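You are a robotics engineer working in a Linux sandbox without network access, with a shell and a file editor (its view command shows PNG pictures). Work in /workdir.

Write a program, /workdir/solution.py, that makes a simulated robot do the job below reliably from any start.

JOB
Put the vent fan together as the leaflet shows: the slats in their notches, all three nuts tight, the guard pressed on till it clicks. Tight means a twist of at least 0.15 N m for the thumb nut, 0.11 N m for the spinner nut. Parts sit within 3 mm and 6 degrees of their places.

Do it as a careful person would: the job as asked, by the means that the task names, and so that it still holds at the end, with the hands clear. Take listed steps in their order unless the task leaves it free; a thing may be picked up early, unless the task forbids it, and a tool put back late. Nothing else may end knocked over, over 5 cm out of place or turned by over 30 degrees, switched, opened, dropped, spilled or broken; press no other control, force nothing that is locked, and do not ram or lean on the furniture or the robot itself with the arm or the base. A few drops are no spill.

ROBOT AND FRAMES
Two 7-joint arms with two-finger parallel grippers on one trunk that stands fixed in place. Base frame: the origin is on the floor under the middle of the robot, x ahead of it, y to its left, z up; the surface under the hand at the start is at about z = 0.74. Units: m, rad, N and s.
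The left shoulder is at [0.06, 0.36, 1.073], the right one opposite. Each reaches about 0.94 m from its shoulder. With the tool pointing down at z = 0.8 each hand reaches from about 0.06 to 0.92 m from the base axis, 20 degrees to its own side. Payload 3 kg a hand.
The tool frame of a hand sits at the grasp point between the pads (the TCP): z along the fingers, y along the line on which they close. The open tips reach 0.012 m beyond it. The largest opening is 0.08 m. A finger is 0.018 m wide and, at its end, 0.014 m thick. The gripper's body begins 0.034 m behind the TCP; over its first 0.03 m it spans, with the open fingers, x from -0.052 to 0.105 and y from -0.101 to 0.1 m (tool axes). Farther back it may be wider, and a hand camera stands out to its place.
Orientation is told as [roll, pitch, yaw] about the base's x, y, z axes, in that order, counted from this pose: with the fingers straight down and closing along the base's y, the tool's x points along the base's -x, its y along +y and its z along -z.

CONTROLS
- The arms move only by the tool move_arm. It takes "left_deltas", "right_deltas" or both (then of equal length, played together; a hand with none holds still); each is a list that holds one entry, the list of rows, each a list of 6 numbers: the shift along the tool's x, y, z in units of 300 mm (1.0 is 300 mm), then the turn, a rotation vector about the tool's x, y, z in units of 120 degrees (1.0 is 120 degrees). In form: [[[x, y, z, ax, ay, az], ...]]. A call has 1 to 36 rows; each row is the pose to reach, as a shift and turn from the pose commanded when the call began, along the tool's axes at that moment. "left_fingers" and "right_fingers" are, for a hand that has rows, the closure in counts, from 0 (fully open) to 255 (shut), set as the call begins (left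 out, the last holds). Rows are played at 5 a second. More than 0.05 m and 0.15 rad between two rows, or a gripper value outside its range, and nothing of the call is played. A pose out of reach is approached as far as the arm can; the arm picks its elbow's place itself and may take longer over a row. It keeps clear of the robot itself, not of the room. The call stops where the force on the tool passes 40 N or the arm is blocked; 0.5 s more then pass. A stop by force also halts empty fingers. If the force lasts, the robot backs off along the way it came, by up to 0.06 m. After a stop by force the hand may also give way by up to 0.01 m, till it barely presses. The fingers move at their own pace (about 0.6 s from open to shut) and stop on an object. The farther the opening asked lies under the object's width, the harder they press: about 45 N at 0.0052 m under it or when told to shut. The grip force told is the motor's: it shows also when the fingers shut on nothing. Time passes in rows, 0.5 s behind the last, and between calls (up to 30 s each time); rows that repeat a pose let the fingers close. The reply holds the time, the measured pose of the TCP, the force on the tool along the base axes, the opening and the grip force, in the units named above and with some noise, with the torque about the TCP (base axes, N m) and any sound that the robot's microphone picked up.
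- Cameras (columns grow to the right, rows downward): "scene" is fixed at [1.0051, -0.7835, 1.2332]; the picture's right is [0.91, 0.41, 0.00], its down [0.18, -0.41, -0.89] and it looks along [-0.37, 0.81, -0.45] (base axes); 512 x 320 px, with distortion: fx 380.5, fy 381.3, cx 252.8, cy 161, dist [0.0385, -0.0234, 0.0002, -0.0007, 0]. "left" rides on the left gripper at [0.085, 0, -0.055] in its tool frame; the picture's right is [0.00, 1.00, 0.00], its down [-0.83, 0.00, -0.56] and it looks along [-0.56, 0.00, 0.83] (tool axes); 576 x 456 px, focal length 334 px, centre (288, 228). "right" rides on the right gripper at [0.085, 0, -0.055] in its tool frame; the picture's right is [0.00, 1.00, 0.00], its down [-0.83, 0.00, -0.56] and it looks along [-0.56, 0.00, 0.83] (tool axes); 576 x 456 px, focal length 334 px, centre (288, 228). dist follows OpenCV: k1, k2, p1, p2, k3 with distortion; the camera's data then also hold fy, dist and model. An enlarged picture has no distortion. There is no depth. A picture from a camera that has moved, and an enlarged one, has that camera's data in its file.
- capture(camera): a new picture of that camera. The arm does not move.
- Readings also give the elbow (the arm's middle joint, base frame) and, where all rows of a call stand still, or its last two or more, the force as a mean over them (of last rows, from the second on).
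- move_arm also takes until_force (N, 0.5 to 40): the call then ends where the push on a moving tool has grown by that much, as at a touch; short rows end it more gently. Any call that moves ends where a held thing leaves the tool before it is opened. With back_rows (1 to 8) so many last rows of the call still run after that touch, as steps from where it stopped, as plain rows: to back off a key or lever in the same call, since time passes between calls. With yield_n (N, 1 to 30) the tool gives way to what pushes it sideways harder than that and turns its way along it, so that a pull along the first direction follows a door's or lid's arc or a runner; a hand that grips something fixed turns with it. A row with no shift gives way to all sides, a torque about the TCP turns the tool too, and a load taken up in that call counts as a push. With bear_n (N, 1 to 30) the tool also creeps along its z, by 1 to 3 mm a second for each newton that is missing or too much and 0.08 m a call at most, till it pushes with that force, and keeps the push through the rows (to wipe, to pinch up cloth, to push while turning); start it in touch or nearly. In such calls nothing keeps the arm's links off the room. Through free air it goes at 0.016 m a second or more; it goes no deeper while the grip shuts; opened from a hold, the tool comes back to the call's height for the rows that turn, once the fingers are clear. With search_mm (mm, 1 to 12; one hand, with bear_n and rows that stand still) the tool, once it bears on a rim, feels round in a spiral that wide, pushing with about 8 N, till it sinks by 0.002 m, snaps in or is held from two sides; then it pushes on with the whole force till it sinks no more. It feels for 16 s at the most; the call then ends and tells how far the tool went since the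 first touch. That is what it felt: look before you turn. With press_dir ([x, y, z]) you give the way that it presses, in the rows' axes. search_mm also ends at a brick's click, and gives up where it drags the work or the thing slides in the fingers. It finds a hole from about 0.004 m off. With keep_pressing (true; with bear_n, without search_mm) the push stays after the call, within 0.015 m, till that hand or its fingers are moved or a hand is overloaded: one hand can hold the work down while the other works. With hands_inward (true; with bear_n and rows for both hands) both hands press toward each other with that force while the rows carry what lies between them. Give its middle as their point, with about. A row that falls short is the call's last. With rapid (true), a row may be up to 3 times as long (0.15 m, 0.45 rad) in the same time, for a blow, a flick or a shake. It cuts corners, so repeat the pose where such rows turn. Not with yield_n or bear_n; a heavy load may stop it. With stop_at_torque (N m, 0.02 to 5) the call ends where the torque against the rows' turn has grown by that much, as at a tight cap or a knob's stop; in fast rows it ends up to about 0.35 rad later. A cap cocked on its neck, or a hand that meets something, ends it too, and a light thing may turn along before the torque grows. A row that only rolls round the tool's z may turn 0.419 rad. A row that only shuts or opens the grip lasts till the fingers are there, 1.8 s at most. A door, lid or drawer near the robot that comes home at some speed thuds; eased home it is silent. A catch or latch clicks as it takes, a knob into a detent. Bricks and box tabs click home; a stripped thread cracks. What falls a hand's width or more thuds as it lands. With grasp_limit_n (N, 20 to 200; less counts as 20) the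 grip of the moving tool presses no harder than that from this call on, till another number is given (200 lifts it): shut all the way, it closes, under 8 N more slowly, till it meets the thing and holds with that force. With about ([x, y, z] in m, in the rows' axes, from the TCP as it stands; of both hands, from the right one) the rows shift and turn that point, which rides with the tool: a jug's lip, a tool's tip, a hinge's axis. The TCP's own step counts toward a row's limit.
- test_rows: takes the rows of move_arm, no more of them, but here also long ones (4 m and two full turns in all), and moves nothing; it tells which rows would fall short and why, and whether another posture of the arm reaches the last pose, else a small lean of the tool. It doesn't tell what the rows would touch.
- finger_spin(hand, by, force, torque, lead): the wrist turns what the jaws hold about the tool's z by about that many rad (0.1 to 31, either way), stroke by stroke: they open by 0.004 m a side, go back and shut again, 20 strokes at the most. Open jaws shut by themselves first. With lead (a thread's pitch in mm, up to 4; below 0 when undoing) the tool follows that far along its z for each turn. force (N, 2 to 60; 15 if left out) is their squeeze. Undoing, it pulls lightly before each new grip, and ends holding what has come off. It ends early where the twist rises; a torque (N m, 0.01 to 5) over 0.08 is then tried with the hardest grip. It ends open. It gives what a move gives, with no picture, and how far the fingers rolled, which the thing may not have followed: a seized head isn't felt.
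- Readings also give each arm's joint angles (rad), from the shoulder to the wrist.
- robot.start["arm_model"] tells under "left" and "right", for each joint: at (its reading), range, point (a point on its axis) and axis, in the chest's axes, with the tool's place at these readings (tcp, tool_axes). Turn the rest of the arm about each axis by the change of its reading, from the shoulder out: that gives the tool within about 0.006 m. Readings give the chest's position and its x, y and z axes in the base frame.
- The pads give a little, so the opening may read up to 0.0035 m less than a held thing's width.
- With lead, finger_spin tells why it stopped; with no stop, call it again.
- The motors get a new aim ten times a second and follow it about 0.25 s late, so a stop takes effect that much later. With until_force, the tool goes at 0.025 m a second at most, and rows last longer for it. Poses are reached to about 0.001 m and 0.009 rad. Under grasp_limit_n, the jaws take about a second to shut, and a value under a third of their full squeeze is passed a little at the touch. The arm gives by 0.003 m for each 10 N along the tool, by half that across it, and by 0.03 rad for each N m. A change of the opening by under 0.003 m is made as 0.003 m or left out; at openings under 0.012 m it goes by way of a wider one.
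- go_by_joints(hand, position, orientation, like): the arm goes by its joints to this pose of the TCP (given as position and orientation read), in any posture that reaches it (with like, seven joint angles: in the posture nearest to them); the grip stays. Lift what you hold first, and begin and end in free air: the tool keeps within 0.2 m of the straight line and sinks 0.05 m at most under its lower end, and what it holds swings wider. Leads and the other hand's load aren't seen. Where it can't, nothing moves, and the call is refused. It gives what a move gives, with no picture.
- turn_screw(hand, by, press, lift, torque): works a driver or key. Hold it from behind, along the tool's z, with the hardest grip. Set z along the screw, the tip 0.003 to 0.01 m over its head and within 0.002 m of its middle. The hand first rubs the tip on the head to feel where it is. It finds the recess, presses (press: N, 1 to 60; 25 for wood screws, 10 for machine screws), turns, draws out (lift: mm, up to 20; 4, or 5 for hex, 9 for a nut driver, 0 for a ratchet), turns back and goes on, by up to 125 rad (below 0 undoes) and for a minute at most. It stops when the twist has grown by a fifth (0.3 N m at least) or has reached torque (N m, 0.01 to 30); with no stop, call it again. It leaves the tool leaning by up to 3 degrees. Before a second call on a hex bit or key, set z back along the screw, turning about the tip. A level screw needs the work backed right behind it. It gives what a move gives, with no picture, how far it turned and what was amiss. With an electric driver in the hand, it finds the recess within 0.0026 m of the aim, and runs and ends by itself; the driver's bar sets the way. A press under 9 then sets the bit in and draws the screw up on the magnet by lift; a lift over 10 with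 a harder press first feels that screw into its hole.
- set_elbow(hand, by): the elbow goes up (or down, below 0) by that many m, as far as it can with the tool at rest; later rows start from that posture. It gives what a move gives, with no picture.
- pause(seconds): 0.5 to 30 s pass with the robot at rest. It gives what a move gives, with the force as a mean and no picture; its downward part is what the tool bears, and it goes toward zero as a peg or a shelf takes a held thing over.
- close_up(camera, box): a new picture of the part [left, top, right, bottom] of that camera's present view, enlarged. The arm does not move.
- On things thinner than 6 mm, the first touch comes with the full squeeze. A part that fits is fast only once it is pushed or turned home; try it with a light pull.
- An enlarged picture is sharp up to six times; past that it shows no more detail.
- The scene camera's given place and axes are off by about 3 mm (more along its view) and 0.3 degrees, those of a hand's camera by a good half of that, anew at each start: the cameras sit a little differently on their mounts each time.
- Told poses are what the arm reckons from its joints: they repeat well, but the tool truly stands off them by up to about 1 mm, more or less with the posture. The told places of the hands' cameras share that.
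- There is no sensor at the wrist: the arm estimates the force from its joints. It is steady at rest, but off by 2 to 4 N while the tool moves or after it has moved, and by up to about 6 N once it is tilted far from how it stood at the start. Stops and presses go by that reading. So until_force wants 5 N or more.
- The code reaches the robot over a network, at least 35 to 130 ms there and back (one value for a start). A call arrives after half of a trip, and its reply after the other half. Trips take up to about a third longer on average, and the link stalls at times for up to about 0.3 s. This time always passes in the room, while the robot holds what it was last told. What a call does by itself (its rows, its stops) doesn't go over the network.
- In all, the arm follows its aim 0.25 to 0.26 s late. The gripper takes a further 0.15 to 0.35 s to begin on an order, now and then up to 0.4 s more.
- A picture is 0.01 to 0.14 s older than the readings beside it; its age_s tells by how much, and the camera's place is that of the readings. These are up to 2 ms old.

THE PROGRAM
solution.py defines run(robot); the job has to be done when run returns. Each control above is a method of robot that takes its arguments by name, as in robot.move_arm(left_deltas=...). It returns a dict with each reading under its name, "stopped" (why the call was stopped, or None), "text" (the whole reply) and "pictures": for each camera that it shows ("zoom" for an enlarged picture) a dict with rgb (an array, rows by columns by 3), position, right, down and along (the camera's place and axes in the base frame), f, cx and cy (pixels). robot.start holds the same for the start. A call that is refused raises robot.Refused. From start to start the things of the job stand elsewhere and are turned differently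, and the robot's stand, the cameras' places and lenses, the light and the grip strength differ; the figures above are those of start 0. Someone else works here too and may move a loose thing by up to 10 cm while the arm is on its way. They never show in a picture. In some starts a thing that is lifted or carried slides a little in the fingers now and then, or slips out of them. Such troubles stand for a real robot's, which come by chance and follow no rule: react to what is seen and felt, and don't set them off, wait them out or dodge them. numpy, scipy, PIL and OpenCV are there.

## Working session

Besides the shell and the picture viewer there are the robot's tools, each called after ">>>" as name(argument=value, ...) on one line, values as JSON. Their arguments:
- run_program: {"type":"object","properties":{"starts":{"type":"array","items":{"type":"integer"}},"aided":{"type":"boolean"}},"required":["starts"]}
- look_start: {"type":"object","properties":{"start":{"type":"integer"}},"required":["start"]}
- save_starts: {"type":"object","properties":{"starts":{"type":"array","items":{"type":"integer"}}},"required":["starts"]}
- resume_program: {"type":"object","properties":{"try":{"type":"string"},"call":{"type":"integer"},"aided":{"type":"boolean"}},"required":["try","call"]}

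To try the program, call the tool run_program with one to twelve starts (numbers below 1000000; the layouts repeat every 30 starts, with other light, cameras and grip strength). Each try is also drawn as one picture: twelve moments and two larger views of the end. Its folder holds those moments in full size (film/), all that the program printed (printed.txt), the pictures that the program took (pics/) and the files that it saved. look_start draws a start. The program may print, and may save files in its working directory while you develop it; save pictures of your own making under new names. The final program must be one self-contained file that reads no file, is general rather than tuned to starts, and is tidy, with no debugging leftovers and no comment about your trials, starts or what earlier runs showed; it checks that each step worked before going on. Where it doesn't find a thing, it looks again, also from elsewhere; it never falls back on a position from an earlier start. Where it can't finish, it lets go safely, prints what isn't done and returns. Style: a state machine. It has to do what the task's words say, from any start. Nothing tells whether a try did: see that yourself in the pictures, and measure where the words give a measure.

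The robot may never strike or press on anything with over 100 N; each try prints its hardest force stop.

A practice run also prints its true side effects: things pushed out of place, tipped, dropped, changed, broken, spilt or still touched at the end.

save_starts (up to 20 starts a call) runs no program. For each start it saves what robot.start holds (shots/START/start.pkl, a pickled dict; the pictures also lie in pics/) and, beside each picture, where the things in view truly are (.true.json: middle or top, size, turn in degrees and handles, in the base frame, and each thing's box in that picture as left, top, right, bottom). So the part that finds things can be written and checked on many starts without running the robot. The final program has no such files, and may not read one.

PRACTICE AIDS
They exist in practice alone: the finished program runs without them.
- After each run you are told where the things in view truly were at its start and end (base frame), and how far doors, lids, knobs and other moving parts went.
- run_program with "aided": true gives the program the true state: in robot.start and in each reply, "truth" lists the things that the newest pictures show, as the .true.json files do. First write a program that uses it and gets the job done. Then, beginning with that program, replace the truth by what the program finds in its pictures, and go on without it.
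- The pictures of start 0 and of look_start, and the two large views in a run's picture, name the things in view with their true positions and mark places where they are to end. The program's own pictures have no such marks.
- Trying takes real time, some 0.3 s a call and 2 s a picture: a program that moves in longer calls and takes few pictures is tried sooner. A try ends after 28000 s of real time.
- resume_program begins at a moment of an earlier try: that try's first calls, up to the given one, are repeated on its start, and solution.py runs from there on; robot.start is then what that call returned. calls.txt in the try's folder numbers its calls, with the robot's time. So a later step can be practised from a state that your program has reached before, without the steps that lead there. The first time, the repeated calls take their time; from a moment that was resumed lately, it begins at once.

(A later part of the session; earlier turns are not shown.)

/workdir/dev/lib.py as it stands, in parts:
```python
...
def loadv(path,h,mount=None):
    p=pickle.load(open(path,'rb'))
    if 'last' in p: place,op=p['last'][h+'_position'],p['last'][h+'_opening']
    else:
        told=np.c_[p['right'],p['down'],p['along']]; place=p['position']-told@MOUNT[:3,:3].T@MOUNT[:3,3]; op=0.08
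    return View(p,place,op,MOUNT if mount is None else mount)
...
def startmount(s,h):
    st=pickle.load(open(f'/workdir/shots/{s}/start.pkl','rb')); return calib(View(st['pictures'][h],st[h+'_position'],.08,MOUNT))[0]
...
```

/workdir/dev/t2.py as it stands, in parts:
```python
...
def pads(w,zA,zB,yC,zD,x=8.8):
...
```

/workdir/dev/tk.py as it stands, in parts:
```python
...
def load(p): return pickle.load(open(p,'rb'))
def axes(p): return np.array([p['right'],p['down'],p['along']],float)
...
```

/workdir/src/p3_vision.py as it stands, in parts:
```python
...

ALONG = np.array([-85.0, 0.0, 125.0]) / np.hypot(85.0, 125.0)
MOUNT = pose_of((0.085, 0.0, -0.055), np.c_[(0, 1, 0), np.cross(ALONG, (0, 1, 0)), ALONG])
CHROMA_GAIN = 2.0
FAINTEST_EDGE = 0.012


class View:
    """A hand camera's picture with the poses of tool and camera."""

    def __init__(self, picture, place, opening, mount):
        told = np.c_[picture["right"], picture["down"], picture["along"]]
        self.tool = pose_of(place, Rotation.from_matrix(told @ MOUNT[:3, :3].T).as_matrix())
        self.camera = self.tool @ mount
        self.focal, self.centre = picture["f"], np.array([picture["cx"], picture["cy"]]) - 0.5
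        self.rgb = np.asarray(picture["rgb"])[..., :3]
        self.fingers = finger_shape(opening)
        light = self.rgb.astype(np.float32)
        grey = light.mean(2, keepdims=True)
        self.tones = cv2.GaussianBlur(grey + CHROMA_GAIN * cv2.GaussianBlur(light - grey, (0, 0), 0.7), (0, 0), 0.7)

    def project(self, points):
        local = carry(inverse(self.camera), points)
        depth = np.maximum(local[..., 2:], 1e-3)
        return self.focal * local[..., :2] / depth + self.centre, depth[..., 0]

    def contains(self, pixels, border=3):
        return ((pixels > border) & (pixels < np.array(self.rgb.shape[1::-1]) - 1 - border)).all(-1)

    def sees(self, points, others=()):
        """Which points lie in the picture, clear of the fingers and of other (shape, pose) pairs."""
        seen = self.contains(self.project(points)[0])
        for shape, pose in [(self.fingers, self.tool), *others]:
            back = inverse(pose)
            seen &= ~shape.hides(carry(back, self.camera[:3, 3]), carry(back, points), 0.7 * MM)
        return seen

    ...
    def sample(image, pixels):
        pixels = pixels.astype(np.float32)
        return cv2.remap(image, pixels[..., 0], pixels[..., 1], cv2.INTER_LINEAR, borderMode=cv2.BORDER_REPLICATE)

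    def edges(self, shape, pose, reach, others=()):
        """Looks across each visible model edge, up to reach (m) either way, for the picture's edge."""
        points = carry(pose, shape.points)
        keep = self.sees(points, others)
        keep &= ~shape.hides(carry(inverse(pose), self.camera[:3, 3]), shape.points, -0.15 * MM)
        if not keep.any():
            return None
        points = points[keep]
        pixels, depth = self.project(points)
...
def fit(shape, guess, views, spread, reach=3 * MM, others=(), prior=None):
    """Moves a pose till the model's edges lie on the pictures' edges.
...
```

```bash
cd /workdir; cat > src/p1_geometry.py <<'E'
import cv2
import numpy as np
from scipy.spatial.transform import Rotation

MM = 0.001
DEG = np.pi / 180


# ---------------------------------------------------------------- geometry

def pose_of(place=(0, 0, 0), axes=np.eye(3)):
    pose = np.eye(4)
    pose[:3, :3], pose[:3, 3] = axes, place
    return pose


def spin(vector):
    return Rotation.from_rotvec(vector).as_matrix()


def upright(x, y, z, yaw=0.0):
    return pose_of((x, y, z), spin([0, 0, yaw]))


def raised(pose, rise):
    return pose_of((0, 0, rise)) @ pose


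def at_height(pose, z):
    return raised(pose, z - pose[2, 3])


def carry(pose, points):
    return np.asarray(points, float) @ pose[:3, :3].T + pose[:3, 3]


def inverse(pose):
    return np.linalg.inv(pose)


def yaw_of(pose):
    return np.arctan2(pose[1, 0], pose[0, 0])


def tilt_of(pose):
    return np.arccos(np.clip(pose[2, 2], -1, 1))


def levelled(pose):
    return upright(*pose[:3, 3], yaw_of(pose))


def wrap(angle, period=2 * np.pi):
    return (angle + period / 2) % period - period / 2


def apart(one, other):
    """The level distance between two poses."""
    return np.linalg.norm(one[:2, 3] - other[:2, 3])


def gap(one, other):
    """The distance and the angle between two poses."""
    turn = Rotation.from_matrix(one[:3, :3].T @ other[:3, :3]).magnitude()
    return np.linalg.norm(one[:3, 3] - other[:3, 3]), turn


def ring(radius, z, count=12):
    turn = np.linspace(0, 2 * np.pi, count, endpoint=False)
    return np.c_[radius * np.cos(turn), radius * np.sin(turn), np.full(count, z)]


class Shape:
    """A thing's model, given in mm: its sharp edges, its solid bodies and some coloured spots.

    period is the turn after which it looks the same (0 for a round thing).
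    """

    def __init__(self, spacing, period=2 * np.pi):
        self.spacing, self.period = spacing, period
        self.points, self.tangents = np.zeros((0, 3)), np.zeros((0, 3))
        self.groups = np.zeros(0, int)
        self.boxes, self.tubes, self.spots = [], [], []

    def _add(self, points, tangents):
        self.groups = np.r_[self.groups, np.full(len(points), self.groups.max(initial=-1) + 1)]
        self.points = np.vstack([self.points, points * MM])
        self.tangents = np.vstack([self.tangents, np.broadcast_to(tangents, points.shape)])

    def line(self, start, end):
        start, end = np.array(start, float), np.array(end, float)
        length = np.linalg.norm(end - start)
        count = max(2, round(length / self.spacing))
        self._add(start + np.outer((np.arange(count) + 0.5) / count, end - start), (end - start) / length)

    def rectangle(self, x0, x1, y0, y1, z):
        corners = [(x0, y0, z), (x1, y0, z), (x1, y1, z), (x0, y1, z)]
        for i in range(4):
            self.line(corners[i - 1], corners[i])

    def circle(self, radius, z, x=0.0, y=0.0):
        unit = ring(1, 0, max(16, round(2 * np.pi * radius / self.spacing)))
        self._add(radius * unit + (x, y, z), np.cross((0, 0, 1), unit))

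    def box(self, x0, x1, y0, y1, z0, z1):
        self.boxes.append(np.sort([[x0, y0, z0], [x1, y1, z1]], axis=0) * MM)

    def tube(self, outer, z0, z1, inner=0.0, x=0.0, y=0.0):
        self.tubes.append(np.array([outer, inner, z0, z1, x, y]) * MM)

    def paint(self, colour, points):
        self.spots.append((colour, np.array(points, float) * MM))

    def hides(self, eye, points, grow):
        """Which of the points the bodies, grown by a margin, hide from the eye (all in the thing's axes)."""
        rays = points - eye
        rays[np.abs(rays) < 1e-9] = 1e-9
        hidden = np.zeros(len(points), bool)
        for low, high in self.boxes:
            ends = np.sort([(low - grow - eye) / rays, (high + grow - eye) / rays], axis=0)
            hidden |= np.maximum(ends[0].max(1), 0) < np.minimum(ends[1].min(1), 1)
        for outer, inner, z0, z1, x, y in self.tubes:
            ends = np.sort([(z0 - grow - eye[2]) / rays[:, 2], (z1 + grow - eye[2]) / rays[:, 2]], axis=0)
            first, last = np.maximum(ends[0], 0), np.minimum(ends[1], 1)
            start, flat = eye[:2] - (x, y), rays[:, :2]
            nearest = np.clip(-(flat @ start) / (flat ** 2).sum(1), first, last)
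            reach = [np.linalg.norm(start + flat * t[:, None], axis=1) for t in (nearest, first, last)]
            hidden |= (first < last) & (reach[0] < outer + grow) & (np.maximum(*reach[1:]) > inner - grow)
        return hidden
E
cat > src/p2_shapes.py <<'E'


# ---------------------------------------------------------------- the things
# A part's origin is the middle of its underside. A hand's axes are the base's when it points down at yaw 0.

NOTCHES = (32, 4, -24, -52)
STUD = 66
LEAFLET_SLOPE = 1.37


def finger_shape(opening):
    shape = Shape(0.5)
    for side in (-1, 1):
        pad = side * opening / MM / 2
        shape.box(-9, 9, pad, pad + side * 14, -9, 6)
        shape.box(-10.5, 10.5, pad + side * 8, pad + side * 22, 4, 14)
        shape.box(-11, 11, pad + side * 10, pad + side * 28, 14, 40)
    return shape


def pad_shape():
    """The edges of the fully open fingers' pads."""
    shape = Shape(0.5)
    for side in (-1, 1):
        for x, z in ((-8.8, -8.77), (-8.8, 6.12), (8.8, 6.14)):
            shape.line((x, side * 42, z), (x, side * 47.5, z))
        shape.line((-8.8, side * 49.44, -7), (-8.8, side * 49.44, 5))
    return shape


def frame_shape():
    """x points to the label."""
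    shape = Shape(2.0)
    shape.rectangle(-80, 80, -80, 80, 16)
    shape.rectangle(63.7, 75.5, -30, 30, 16.35)
    for side in (-1, 1):
        shape.line((side * 58.5, -54, 16), (side * 58.5, 54, 16))
        for x in NOTCHES:
            shape.line((x + 6, side * 56, 16), (x + 22, side * 56, 16))
            shape.line((x - 3, side * 65.3, 16), (x + 3, side * 65.3, 16))
        shape.box(side * 58.5, side * 80, -80, 80, 0, 16)
        shape.box(-80, 80, side * 65.5, side * 80, 0, 16)
        shape.tube(2.5, 16, 30, x=side * STUD, y=-side * STUD)
    shape.paint("white", [(x, y, 16) for x in (-70, -35, 0, 35) for y in (-73, 73)] + [(-70, 0, 16)])
    shape.paint("red", [(x, y, 16) for x in (66, 70, 73) for y in (-27, -15, 0, 15, 27)])
    return shape


def stud_shape():
    """Its origin is the middle of its top."""
    shape = Shape(0.5, 0)
    shape.circle(2.2, -0.2)
    return shape


def slat_shape():
    """x runs along the ridge, y to the flap's free edge."""
    shape = Shape(1.5)
    shape.rectangle(-55, 55, -3.8, 3.8, 9)
    shape.line((-55, 22.2, 1.5), (55, 22.2, 1.5))
    for side in (-1, 1):
        shape.line((side * 55, 6, 1.5), (side * 55, 22, 1.5))
    shape.box(-55, 55, -3.8, 3.8, 0, 9)
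    shape.box(-55, 55, 0, 22, 0, 1.5)
    shape.box(-64, 64, -2.7, 2.7, 2, 7)
    shape.paint("grey", [(x, y, z) for x in (-48, -24, 0, 24, 48) for y, z in ((0, 9), (17, 1.5))])
    return shape


def housing_shape():
    shape = Shape(2.0, np.pi)
    shape.circle(55.5, 66)
    shape.circle(52, 66)
    shape.circle(19.1, 40.5)
    shape.circle(2, 72)
    shape.rectangle(-77.1, 77.1, -77.1, 77.1, 4)
    for side in (-1, 1):
        shape.circle(3.75, 4, x=side * STUD, y=-side * STUD)
    shape.box(-77, 77, -77, 77, 0, 4)
    shape.tube(55.5, 0, 66, inner=52)
    shape.tube(21, 0, 39)
    shape.tube(3, 0, 71)
    shape.paint("white", [(x * a, y * b, 4) for x, y in ((70, 50), (50, 70)) for a in (-1, 1) for b in (-1, 1)])
    return shape


def nut_shape():
    shape = Shape(1.0, 0)
    shape.circle(11.4, 16.7)
    shape.circle(3.4, 17)
    shape.circle(11.4, 5)
    shape.tube(11.4, 5, 16.7)
    shape.paint("black", ring(7, 16.7, 8))
    return shape


def wheel_shape():
    shape = Shape(1.5, 0)
    shape.circle(15.85, 21.6)
    shape.circle(3.55, 21.3)
    shape.tube(15.8, 0, 21.3)
    shape.paint("teal", ring(10, 21.6, 8))
    return shape


def spinner_shape():
    shape = Shape(1.0, 0)
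    shape.circle(10, 16.8)
    shape.circle(11.7, 13)
    shape.circle(11.6, 2)
    shape.tube(11.6, 2, 13)
    shape.tube(10, 0, 16.8)
    shape.paint("orange", ring(7, 16.8, 8))
    return shape


def guard_shape():
    shape = Shape(2.0, 0)
    shape.circle(60, 11.3)
    shape.circle(50.7, 11.3)
    shape.circle(15.9, 41.6)
    shape.circle(60, 0)
    shape.tube(60, 0, 11.3, inner=56)
    shape.tube(15.9, 28, 41.6)
    shape.paint("white", ring(55, 11.3))
    shape.paint("white", ring(9, 41.6, 6))
    return shape


PADS, FRAME, STUD_TOP, SLAT, HOUSING = pad_shape(), frame_shape(), stud_shape(), slat_shape(), housing_shape()
NUT, WHEEL, SPINNER, GUARD = nut_shape(), wheel_shape(), spinner_shape(), guard_shape()
E
python - <<'E'
p='/workdir/src/p3_vision.py'; s=open(p).read()
s=s.replace('''ALONG = np.array([-85.0, 0.0, 125.0]) / np.hypot(85.0, 125.0)
MOUNT = pose_of((0.085, 0.0, -0.055), np.c_[(0, 1, 0), np.cross(ALONG, (0, 1, 0)), ALONG])
''','''ALONG = np.array([85.0, 0.0, -125.0]) / np.hypot(85.0, 125.0)
MOUNT = pose_of((-0.085, 0.0, 0.055), np.c_[(0, 1, 0), np.cross(ALONG, (0, 1, 0)), ALONG])
''').replace("self.tool","self.hand").replace("poses of tool and camera","poses of hand and camera")
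s=s.replace('''FAINTEST_EDGE = 0.012

''','''FAINTEST_EDGE = 0.012
CELL = 2 * MM
DIRECTIONS = 12


def ramp(value, none, full):
    return np.clip((value - none) / (full - none), 0, 1)

''')
s=s.replace('''    def edges(self''','''    def colour(self, name):
        """How well each pixel has the colour, from 0 to 1."""
        red, green, blue = np.moveaxis(cv2.GaussianBlur(self.rgb.astype(np.float32), (0, 0), 0.7), 2, 0)
        light = (red + green + blue) / 3 + 10
        warmth, tint = (red - blue) / light / 0.03, (green - (red + blue) / 2) / light / 0.03
        neutral = ramp(np.abs(tint), 3.5, 2)
        return {"green": ramp(tint, 2.5, 4.5) * ramp(warmth, -11, -7),
                "teal": ramp(tint, 2, 4) * ramp(warmth, -4, -8),
                "orange": ramp(tint, -5, -3) * ramp(warmth, 12, 18),
                "red": ramp(tint, -1.5, -4),
                "grey": neutral * ramp(warmth, 8, 4) * ramp(light, 50, 90),
                "white": neutral * ramp(warmth, 10, 6) * ramp(light, 100, 150),
                "black": neutral * ramp(light, 160, 120)}[name]

    def painted(self, shape, pose, others=()):
        """How well the thing's coloured spots are borne out; those out of sight don't count."""
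        match = 1.0
        for colour, spots in shape.spots:
            points = carry(pose, spots)
            seen = self.sees(points, others) & ~shape.hides(carry(inverse(pose), self.camera[:3, 3]), spots, -1 * MM)
            if seen.any():
                match = min(match, self.sample(self.colour(colour), self.project(points[seen])[0][None]).mean())
        return match

    def flatten(self, image, xs, ys, z):
        """The image as a map of the level plane at height z, and where it covers that plane."""
        pixels = self.project(np.stack(np.broadcast_arrays(xs[:, None], ys[None], z), -1))[0]
        return self.sample(image, pixels), self.contains(pixels)

    def edge_maps(self, xs, ys, z):
        """For each direction, how clearly an edge runs across it on the level plane at height z."""
        tones, covered = self.flatten(self.tones, xs, ys, z)
        along_x, along_y = np.gradient(cv2.GaussianBlur(tones, (0, 0), 0.6), axis=(0, 1))
        doubled = ((along_x + 1j * along_y) ** 2).mean(2)
        strength = covered * ramp(np.sqrt(np.abs(doubled)) / (tones.mean(2) + 25), 0.008, 0.04)
        doubled /= np.abs(doubled) + 1e-6
        turns = np.exp(-2j * np.pi * np.arange(DIRECTIONS) / DIRECTIONS)
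        return [cv2.dilate(np.float32(strength * ramp((doubled * turn).real, 0.4, 0.9)), None) for turn in turns]

    def edges(self''')
s+='''

def candidates(shape, view, centre, radius, floor, count):
    """Rough poses of an upright thing about a place, the likeliest first."""
    extent = np.linalg.norm(shape.points[:, :2], axis=1).max()
    margin, size = int(extent / CELL) + 2, 2 * int(radius / CELL) + 1
    axis = (np.arange(2 * (size + 2 * margin)) / 2 - size // 2 - margin) * CELL
    xs, ys = centre[0] + axis, centre[1] + axis
    chosen = np.linspace(0, len(shape.points) - 1, 70).astype(int)
    points, tangents = shape.points[chosen], shape.tangents[chosen]
    heights = np.round(points[:, 2] / MM)
    edges = {z: [m[::2, ::2].copy() for m in view.edge_maps(xs, ys, floor + z * MM)] for z in set(heights)}
    paints = [np.multiply(*view.flatten(view.colour(colour), xs[::2], ys[::2], floor + spots[:, 2].mean()))
              for colour, spots in shape.spots]

    def mean_at(maps, places):
        cells = np.round(places[:, :2] / CELL).astype(int) + margin
        return sum(m[i:i + size, j:j + size] for m, (i, j) in zip(maps, cells)) / len(cells)

    best, best_yaw = np.zeros((size, size), np.float32), np.zeros((size, size))
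    for yaw in np.arange(0, max(shape.period, 1e-6), 1.5 * CELL / extent):
        turn = upright(0, 0, 0, yaw)
        across = np.arctan2(tangents[:, 1], tangents[:, 0]) + yaw + np.pi / 2
        bins = np.round(across / np.pi * DIRECTIONS).astype(int) % DIRECTIONS
        score = mean_at([edges[z][b] for z, b in zip(heights, bins)], carry(turn, points))
        for paint, (_, spots) in zip(paints, shape.spots):
            score *= 0.2 + 0.8 * np.minimum(mean_at([paint] * len(spots), carry(turn, spots)) / 0.7, 1)
        best_yaw[score > best] = yaw
        best = np.maximum(best, score)
    poses = []
    while len(poses) < count and best.max() > 0.25:
        i, j = np.unravel_index(best.argmax(), best.shape)
        poses.append(upright(xs[2 * (i + margin)], ys[2 * (j + margin)], floor, best_yaw[i, j]))
        best[max(i - 3, 0):i + 4, max(j - 3, 0):j + 4] = 0
    return poses


def lying(shape, rise=0.1 * MM):
    """The spread for fit of a thing that lies level."""
    return 0.01, 0.01, rise, 1e-6, 1e-6, 0.1 if shape.period else 1e-6


def find(shape, view, centre, radius, floor, count=4):
    """The upright things of this shape about a place, as (pose, support), the best borne out first."""
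    fits = [fit(shape, guess, [view], lying(shape)) for guess in candidates(shape, view, centre, radius, floor, count)]
    found = []
    for pose, support in sorted(fits, key=lambda pair: -pair[1]):
        if support > 0.5 and view.painted(shape, pose) > 0.4 and all(apart(pose, p) > 20 * MM for p, _ in found):
            found.append((pose, support))
    return found
'''
open(p,'w').write(s)
p='/workdir/dev/lib.py'; s=open(p).read(); s=s.replace('v.tool','v.hand'); open(p,'w').write(s)
E
cd dev; cat > c2.py <<'E'
from lib import *
import time
def things(s):
    th={}
    for f in glob.glob(f'../shots/{s}/pics/*.true.json'):
        for t in json.load(open(f))['things']: th[(t['name'],tuple(t['centre']))]=t
    return list(th.values())
N={'louvre frame':FRAME,'louvre slat':SLAT,'motor housing':HOUSING,'fan wheel':WHEEL,'thumb nut':NUT,'spinner nut':SPINNER,'finger guard':GUARD}
if __name__=='__main__':
  for s in(0,3,5,10):
    for h in('left','right'):
        v=loadv(f'../runs/017_start{s}/{h}_over.pkl',h,startmount(s,h)); th=things(s)
        for n,sh in N.items():
            t0=time.time(); T=[t for t in th if t['name']==n]
            r=find(sh,v,v.hand[:2,3]+(0.07,0),0.25,.74 if sh is FRAME else .744,10 if sh is SLAT else 5)
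            out=[]
            for p,q in r:
                c=carry(p,[0,.009*(sh is SLAT),0])[:2]; t=min(T,key=lambda t:np.linalg.norm(c-t['centre'][:2]))
                out.append(f"{np.round((c-t['centre'][:2])*1e3,1)} {np.degrees(yaw_of(p))-t['yaw']:.0f} q={q:.2f} p={v.painted(sh,p):.2f};")
            if out: print(s,h,n,f'{time.time()-t0:.1f}s',*out)
E
python c2.py
```

```text
0 left louvre frame 1.1s [0.9 0.9] -90 q=0.95 p=0.78;
0 left louvre slat 0.8s [0.4 1. ] 180 q=1.00 p=1.00; [-0.1  1.1] 180 q=1.00 p=1.00; [0.1 1.2] 180 q=1.00 p=1.00; [-0.7  1.3] 180 q=1.00 p=1.00;
0 left fan wheel 0.2s [-0.7  0.6] -92 q=1.00 p=0.67;
0 left finger guard 0.6s [-0.8  0.3] -92 q=0.97 p=1.00;
0 right louvre frame 1.0s [1.6 0.9] -90 q=0.99 p=0.77;
0 right louvre slat 0.8s [   8.1 -211.1] 88 q=0.79 p=0.75; [   8.1 -187.6] 88 q=0.77 p=0.74; [-130.1 -214.2] 268 q=0.67 p=0.52; [ -66.3 -255.7] -2 q=0.53 p=0.43; [ -38.5 -255.7] -2 q=0.50 p=0.48;
0 right motor housing 1.3s [0.5 0.1] -90 q=0.96 p=1.00;
0 right thumb nut 0.3s [ 1.  -0.2] -90 q=0.99 p=1.00; [ 0.8 -0.4] -90 q=0.95 p=1.00;
0 right spinner nut 0.4s [ 0.  -0.2] -90 q=0.91 p=0.79;
3 left louvre slat 0.7s [ 0.2 -1.2] -180 q=1.00 p=1.00; [-0.3 -1.2] -180 q=1.00 p=1.00; [ 0.1 -1.2] -180 q=1.00 p=1.00; [-0.3 -1.3] -180 q=1.00 p=1.00;
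3 left fan wheel 0.2s [-0. -0.] -88 q=1.00 p=1.00;
3 left finger guard 1.0s [-0.7  0. ] -88 q=0.97 p=1.00;
3 right louvre frame 1.3s [ 0.1 -0.2] -90 q=1.00 p=0.82; [ -12.  -138.4] 90 q=0.55 p=0.52;
3 right louvre slat 0.7s [-158.8 -275.4] -183 q=0.78 p=0.66; [-107.3 -279.8] -183 q=0.76 p=0.69; [-134.5 -277.4] -183 q=0.72 p=0.67; [ -68.8 -214.8] -273 q=0.66 p=0.91;
3 right motor housing 1.2s [-0.2 -0.4] -90 q=0.95 p=1.00;
3 right thumb nut 0.3s [ 0.3 -0.1] -93 q=0.98 p=1.00; [ 0.9 -0.2] -93 q=0.95 p=1.00;
3 right spinner nut 0.3s [-0.7 -0.4] -93 q=0.92 p=0.89;
5 left louvre frame 0.7s [-1.3 -1.2] -90 q=0.94 p=0.73;
5 left louvre slat 0.6s [-0.3 -1.2] 180 q=1.00 p=1.00; [-0.2 -1.9] 180 q=1.00 p=1.00; [-0.3 -2. ] 180 q=1.00 p=1.00; [-0.2 -1.7] 180 q=1.00 p=1.00;
5 left fan wheel 0.2s [-1.2 -0.6] -94 q=0.99 p=0.75; [ -4.6 -32. ] -94 q=0.51 p=0.97;
5 left finger guard 0.4s [-0.9 -1.5] -94 q=0.87 p=1.00;
5 right louvre frame 0.8s [-0.6 -0.7] -90 q=0.96 p=0.85; [  1.8 -30.7] -89 q=0.60 p=0.43;
5 right louvre slat 0.6s [ -12.2 -182.9] 91 q=0.76 p=0.55; [ -18.3 -165. ] 270 q=0.73 p=0.42; [ -83.5 -230.7] 0 q=0.55 p=0.86; [-128.  -396.4] 176 q=0.53 p=0.86;
5 right motor housing 1.1s [ 0.  -0.7] -90 q=0.92 p=1.00;
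5 right thumb nut 0.2s [ 0.1 -0.1] -90 q=0.99 p=1.00; [-0.6 -0.3] -90 q=0.97 p=1.00;
5 right spinner nut 0.3s [-1.2 -0.4] -90 q=0.95 p=0.96;
10 left louvre frame 0.8s [0.9 1.4] -90 q=0.96 p=0.87;
10 left louvre slat 0.6s [0.8 0.9] -180 q=1.00 p=1.00; [1.3 1. ] -180 q=1.00 p=1.00; [1.3 0.9] -180 q=1.00 p=1.00; [0.8 1.9] -180 q=1.00 p=1.00;
10 left fan wheel 0.2s [0.3 1.7] -85 q=1.00 p=0.88;
10 left finger guard 0.5s [0.9 1. ] -85 q=0.96 p=1.00;
10 right louvre frame 0.8s [ 1.2 -0.6] -90 q=0.95 p=0.73;
10 right motor housing 0.8s [ 0.8 -0.8] 90 q=0.89 p=1.00;
10 right thumb nut 0.2s [ 1.3 -1.2] -87 q=0.95 p=1.00; [ 1.1 -1.1] -87 q=0.91 p=1.00;
10 right spinner nut 0.2s [ 0.4 -1.2] -87 q=0.84 p=0.91;
```

```bash
cd /workdir; df -h . | tail -1; ls runs/017_start0/pics | head -5; cat runs/017_start0/pics/$(ls runs/017_start0/pics | grep json | sed -n 3p); cat > src/p4_arm.py <<'E'


# ---------------------------------------------------------------- the arms

FLIP = np.array([-1.0, 1.0, -1.0])
WIDEST = 0.08
TRAVEL = 0.89


class Setback(Exception):
    """A step didn't work out."""


class Link:
    """The robot and its latest readings."""

    def __init__(self, robot):
        self.robot, self.reply = robot, robot.start

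    def call(self, control, **arguments):
        try:
            self.reply = getattr(self.robot, control)(**arguments)
        except self.robot.Refused as refusal:
            raise Setback(f"{control} was refused: {refusal}") from refusal
        return self.reply


class Arm:
    """One arm with its gripper and camera."""

    def __init__(self, link, side):
        self.link, self.side = link, side
        self.sign = 1 if side == "left" else -1
        self.shoulder = np.array([0.06, self.sign * 0.36, 1.073])
        self.mount = MOUNT

    def reading(self, name):
        return self.link.reply[f"{self.side}_{name}"]

    @property
    def pose(self):
        return pose_of(self.reading("position"), Rotation.from_euler("xyz", self.reading("orientation")).as_matrix())

    @property
    def opening(self):
        return self.reading("opening")

    def wrist(self, pose):
        """How far the wrist is turned from the middle of its range at this pose."""
        x, y, _ = pose[:3, 3] - self.shoulder
        return wrap(yaw_of(pose) - np.arctan2(y, x) + self.sign * 45 * DEG)

    def slack(self, pose):
        """How far inside the arm's reach a pose lies; the wrist's range counts 0.1 m a radian."""
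        reach = 0.81 - np.linalg.norm(pose[:2, 3] - self.shoulder[:2])
        return min(reach, 0.1 * (155 * DEG - abs(self.wrist(pose))))

    def line(self, start, end, stride):
        """Poses along the straight way, turning the way that the wrist can."""
        first, last = (np.r_[pose[:3, 3], Rotation.from_matrix(pose[:3, :3]).as_euler("xyz")] for pose in (start, end))
        change = last - first
        change[5] = self.wrist(end) - self.wrist(start) + wrap(change[5] - self.wrist(end) + self.wrist(start))
        count = int(max(np.linalg.norm(change[:3]) / stride, np.linalg.norm(change[3:]) / 0.13)) + 1
        steps = first + np.outer(np.arange(1, count + 1) / count, change)
        return [pose_of(step[:3], Rotation.from_euler("xyz", step[3:]).as_matrix()) for step in steps]

    def send(self, rows, opening=None, **options):
        """Plays rows of shift (m) and turn (rad) in the hand's axes."""
        rows = np.array(rows, float) * np.r_[FLIP / 0.3, FLIP / (120 * DEG)]
        options[f"{self.side}_deltas"] = [rows.tolist()]
        if opening is not None:
            options[f"{self.side}_fingers"] = round(255 * (1 - opening / WIDEST))
        return self.link.call("move_arm", **options)

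    def play(self, poses, opening=None, **options):
        steps = [inverse(self.pose) @ pose for pose in poses]
        rows = [np.r_[step[:3, 3], Rotation.from_matrix(step[:3, :3]).as_rotvec()] for step in steps]
        return self.send(rows, opening, **options)

    def follow(self, poses, opening=None):
        """Goes through the poses, where nothing should be in the way."""
        for i in range(0, len(poses), 20):
            part = poses[i:i + 20]
            reply = self.play(part + part[-1:], opening)
            if reply["stopped"]:
                raise Setback(f"the {self.side} arm was stopped: {reply['stopped']}")
        distance, turn = gap(self.pose, poses[-1])
        if distance > 12 * MM or turn > 4 * DEG:
            raise Setback(f"the {self.side} arm fell short")

    def go(self, *targets, opening=None, stride=0.035):
        ends = [self.pose, *targets]
        self.follow([pose for start, end in zip(ends, targets) for pose in self.line(start, end, stride)], opening)

    def travel(self, target, opening=None, height=TRAVEL):
        """Goes up, across and down."""
        start = self.pose
        corners = [at_height(pose, height) for pose in (start, target) if pose[2, 3] < height - 5 * MM]
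        self.go(*corners, target, opening=opening)

    def settle(self, target):
        """Goes to a pose nearby as exactly as the arm can."""
        for tolerance in (0.3 * MM, 0.35 * MM, 0.45 * MM, 0.6 * MM):
            distance, turn = gap(self.pose, target)
            if distance < tolerance and turn < 20 * tolerance:
                return
            self.go(target, stride=0.015)

    def lower(self, target, force=7):
        """Goes gently to a pose and stops at a touch; gives the height by which it fell short."""
        poses = self.line(self.pose, target, 4 * MM)
        for i in range(0, len(poses), 30):
            if self.play(poses[i:i + 30], until_force=force)["stopped"]:
                break
        return self.pose[2, 3] - target[2, 3]

    def rise(self, height):
        self.go(raised(self.pose, height), stride=0.015)

    def fingers(self, opening):
        self.send([np.zeros(6)], opening)

    def look(self):
        picture = self.link.robot.capture(camera=self.side)["pictures"][self.side]
        return View(picture, self.reading("position"), self.opening, self.mount)

    def calibrate(self):
        """Finds how the camera sits on the hand from where it sees the open fingers."""
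        view = self.look()
        view.fingers = Shape(1)
        hand, support = fit(PADS, view.hand, [view], [2 * MM] * 3 + [0.0025] * 3, 4 * MM)
        if support < 0.85:
            return False
        self.mount = inverse(hand) @ view.camera
        return True
E
cat > dev/hook.py <<'E'


# ---- development wrapper
import pickle as _pk, time as _tm, traceback as _tb
_LOG = open('log.txt', 'w'); _VIEWS = []; _SEEN = {}
def _log(*a): print(*a, file=_LOG, flush=True)
def _sh(T): return ' '.join(f'{x:.1f}' for x in np.r_[T[:3, 3] * 1000, Rotation.from_matrix(T[:3, :3]).as_euler('xyz', degrees=True)])
def _nm(shape): return next((k for k, v in globals().items() if v is shape), '?')
class _Logged:
    def __init__(s, r): s.r = r; s.start = r.start; s.Refused = r.Refused; s.n = 0; s.pics = 0; s.truth(r.start)
    def truth(s, r):
        for t in r.get('truth') or []:
            key = (tuple(t['centre']), t['yaw'], t['tilt'], tuple(t['foot_top_z']))
            if key not in _SEEN.setdefault(t['name'], set()):
                _SEEN[t['name']].add(key); _log('      TRUTH', t['name'], t['centre'], t['yaw'], t['tilt'], t['foot_top_z'])
    def __getattr__(s, name):
        def call(**k):
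            r = getattr(s.r, name)(**k); s.n += 1
            if name in ('capture', 'close_up'): s.pics += 1; _log(f'#{s.n} PIC {s.pics}', k); s.truth(r); return r
            if name == 'test_rows': return r
            h = k.get('hand') or ('left' if 'left_deltas' in k else 'right')
            extra = [l[:200] for l in r['text'].split('\n') if not l.startswith(('left_', 'right_', 'chest', 'time_s', 'left joints', 'right joints', 'stops so far', 'truth'))]
            o = {a: b for a, b in k.items() if not a.endswith('deltas') and a != 'hand'}
            rows = len((k.get(h + '_deltas') or [[]])[0])
            _log(f"#{s.n} {name[:6]} {h[0].upper()} t={r['time_s']} n={rows} {o or ''} p={np.round(np.array(r[h+'_position'])*1000,1).tolist()} o={np.degrees(r[h+'_orientation']).round(1).tolist()} F={r[h+'_ft_force']} Tz={r[h+'_ft_torque'][2]} ey={r[h+'_elbow'][1]:.2f} op={r[h+'_opening']*1000:.1f} g={r[h+'_gripper_force']} {extra or ''}")
            s.truth(r)
            return r
        return call
_depth = [0]
_fit, _find, _vinit = fit, find, View.__init__
def fit(shape, guess, views, spread, *a, **k):
    T, q = _fit(shape, guess, views, spread, *a, **k)
    if not _depth[0]: _log(f'   fit {_nm(shape)} v={[v.index for v in views]} {_sh(T)} q={q:.2f} moved={np.round((T[:3,3]-guess[:3,3])*1e3,1)}')
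    return T, q
def find(shape, view, *a, **k):
    _depth[0] += 1; r = _find(shape, view, *a, **k); _depth[0] -= 1
    _log(f'   find {_nm(shape)} v={view.index}', *[f'[{_sh(T)} q={q:.2f}]' for T, q in r])
    return r
def _init(self, picture, place, opening, mount):
    _vinit(self, picture, place, opening, mount); self.index = len(_VIEWS) + 1
    _VIEWS.append(({k: v for k, v in picture.items() if k != 'rgb'}, place, opening, mount)); _pk.dump(_VIEWS, open('views.pkl', 'wb'))
View.__init__ = _init
_print = print
def print(*a, **k):
    _print(*a, **k)
    if 'file' not in k: _log('>>>', *a)
_run = run
def run(robot):
    try: _run(_Logged(robot))
    except Exception: _log(_tb.format_exc()); raise
E
cat > build.sh <<'E'
#!/bin/bash
# build.sh final | dev [extra.py]
cd /workdir
if [ "$1" = final ]; then cat src/p[0-9]*.py > solution.py; else cat src/p[0-9]*.py $2 dev/hook.py > solution.py; fi
python -m py_compile solution.py && wc -l solution.py
E
chmod +x build.sh; cat > dev/x1.py <<'E'

def run(robot):
    link=Link(robot); arms=[Arm(link,'left'),Arm(link,'right')]
    for arm in arms:
        x,y,z=arm.pose[:3,3]
        arm.travel(upright(x,np.clip(y,-.42,.42),z),WIDEST,height=0)
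        arm.travel(upright(0.46,arm.sign*0.22,1.05),height=1.04)
    for arm in arms:
        print(arm.calibrate()); arm.look()
    robot.capture(camera='scene')
E
./build.sh dev dev/x1.py
```

```text
/dev/vda        252G  1.9G   80G   3% /
000_left.json
000_left.png
000_right.json
000_right.png
000_scene.json
{"position": [1.0051, -0.7835, 1.2332], "right": [0.9112, 0.412, 0.0], "down": [0.185, -0.4092, -0.8935], "along": [-0.3681, 0.8141, -0.449], "f": 380.5, "cx": 252.8, "cy": 161.0, "fy": 381.3, "dist": [0.0385, -0.0234, 0.0002, -0.0007, 0], "model": "radial", "age_s": 0.121}654 solution.py
```

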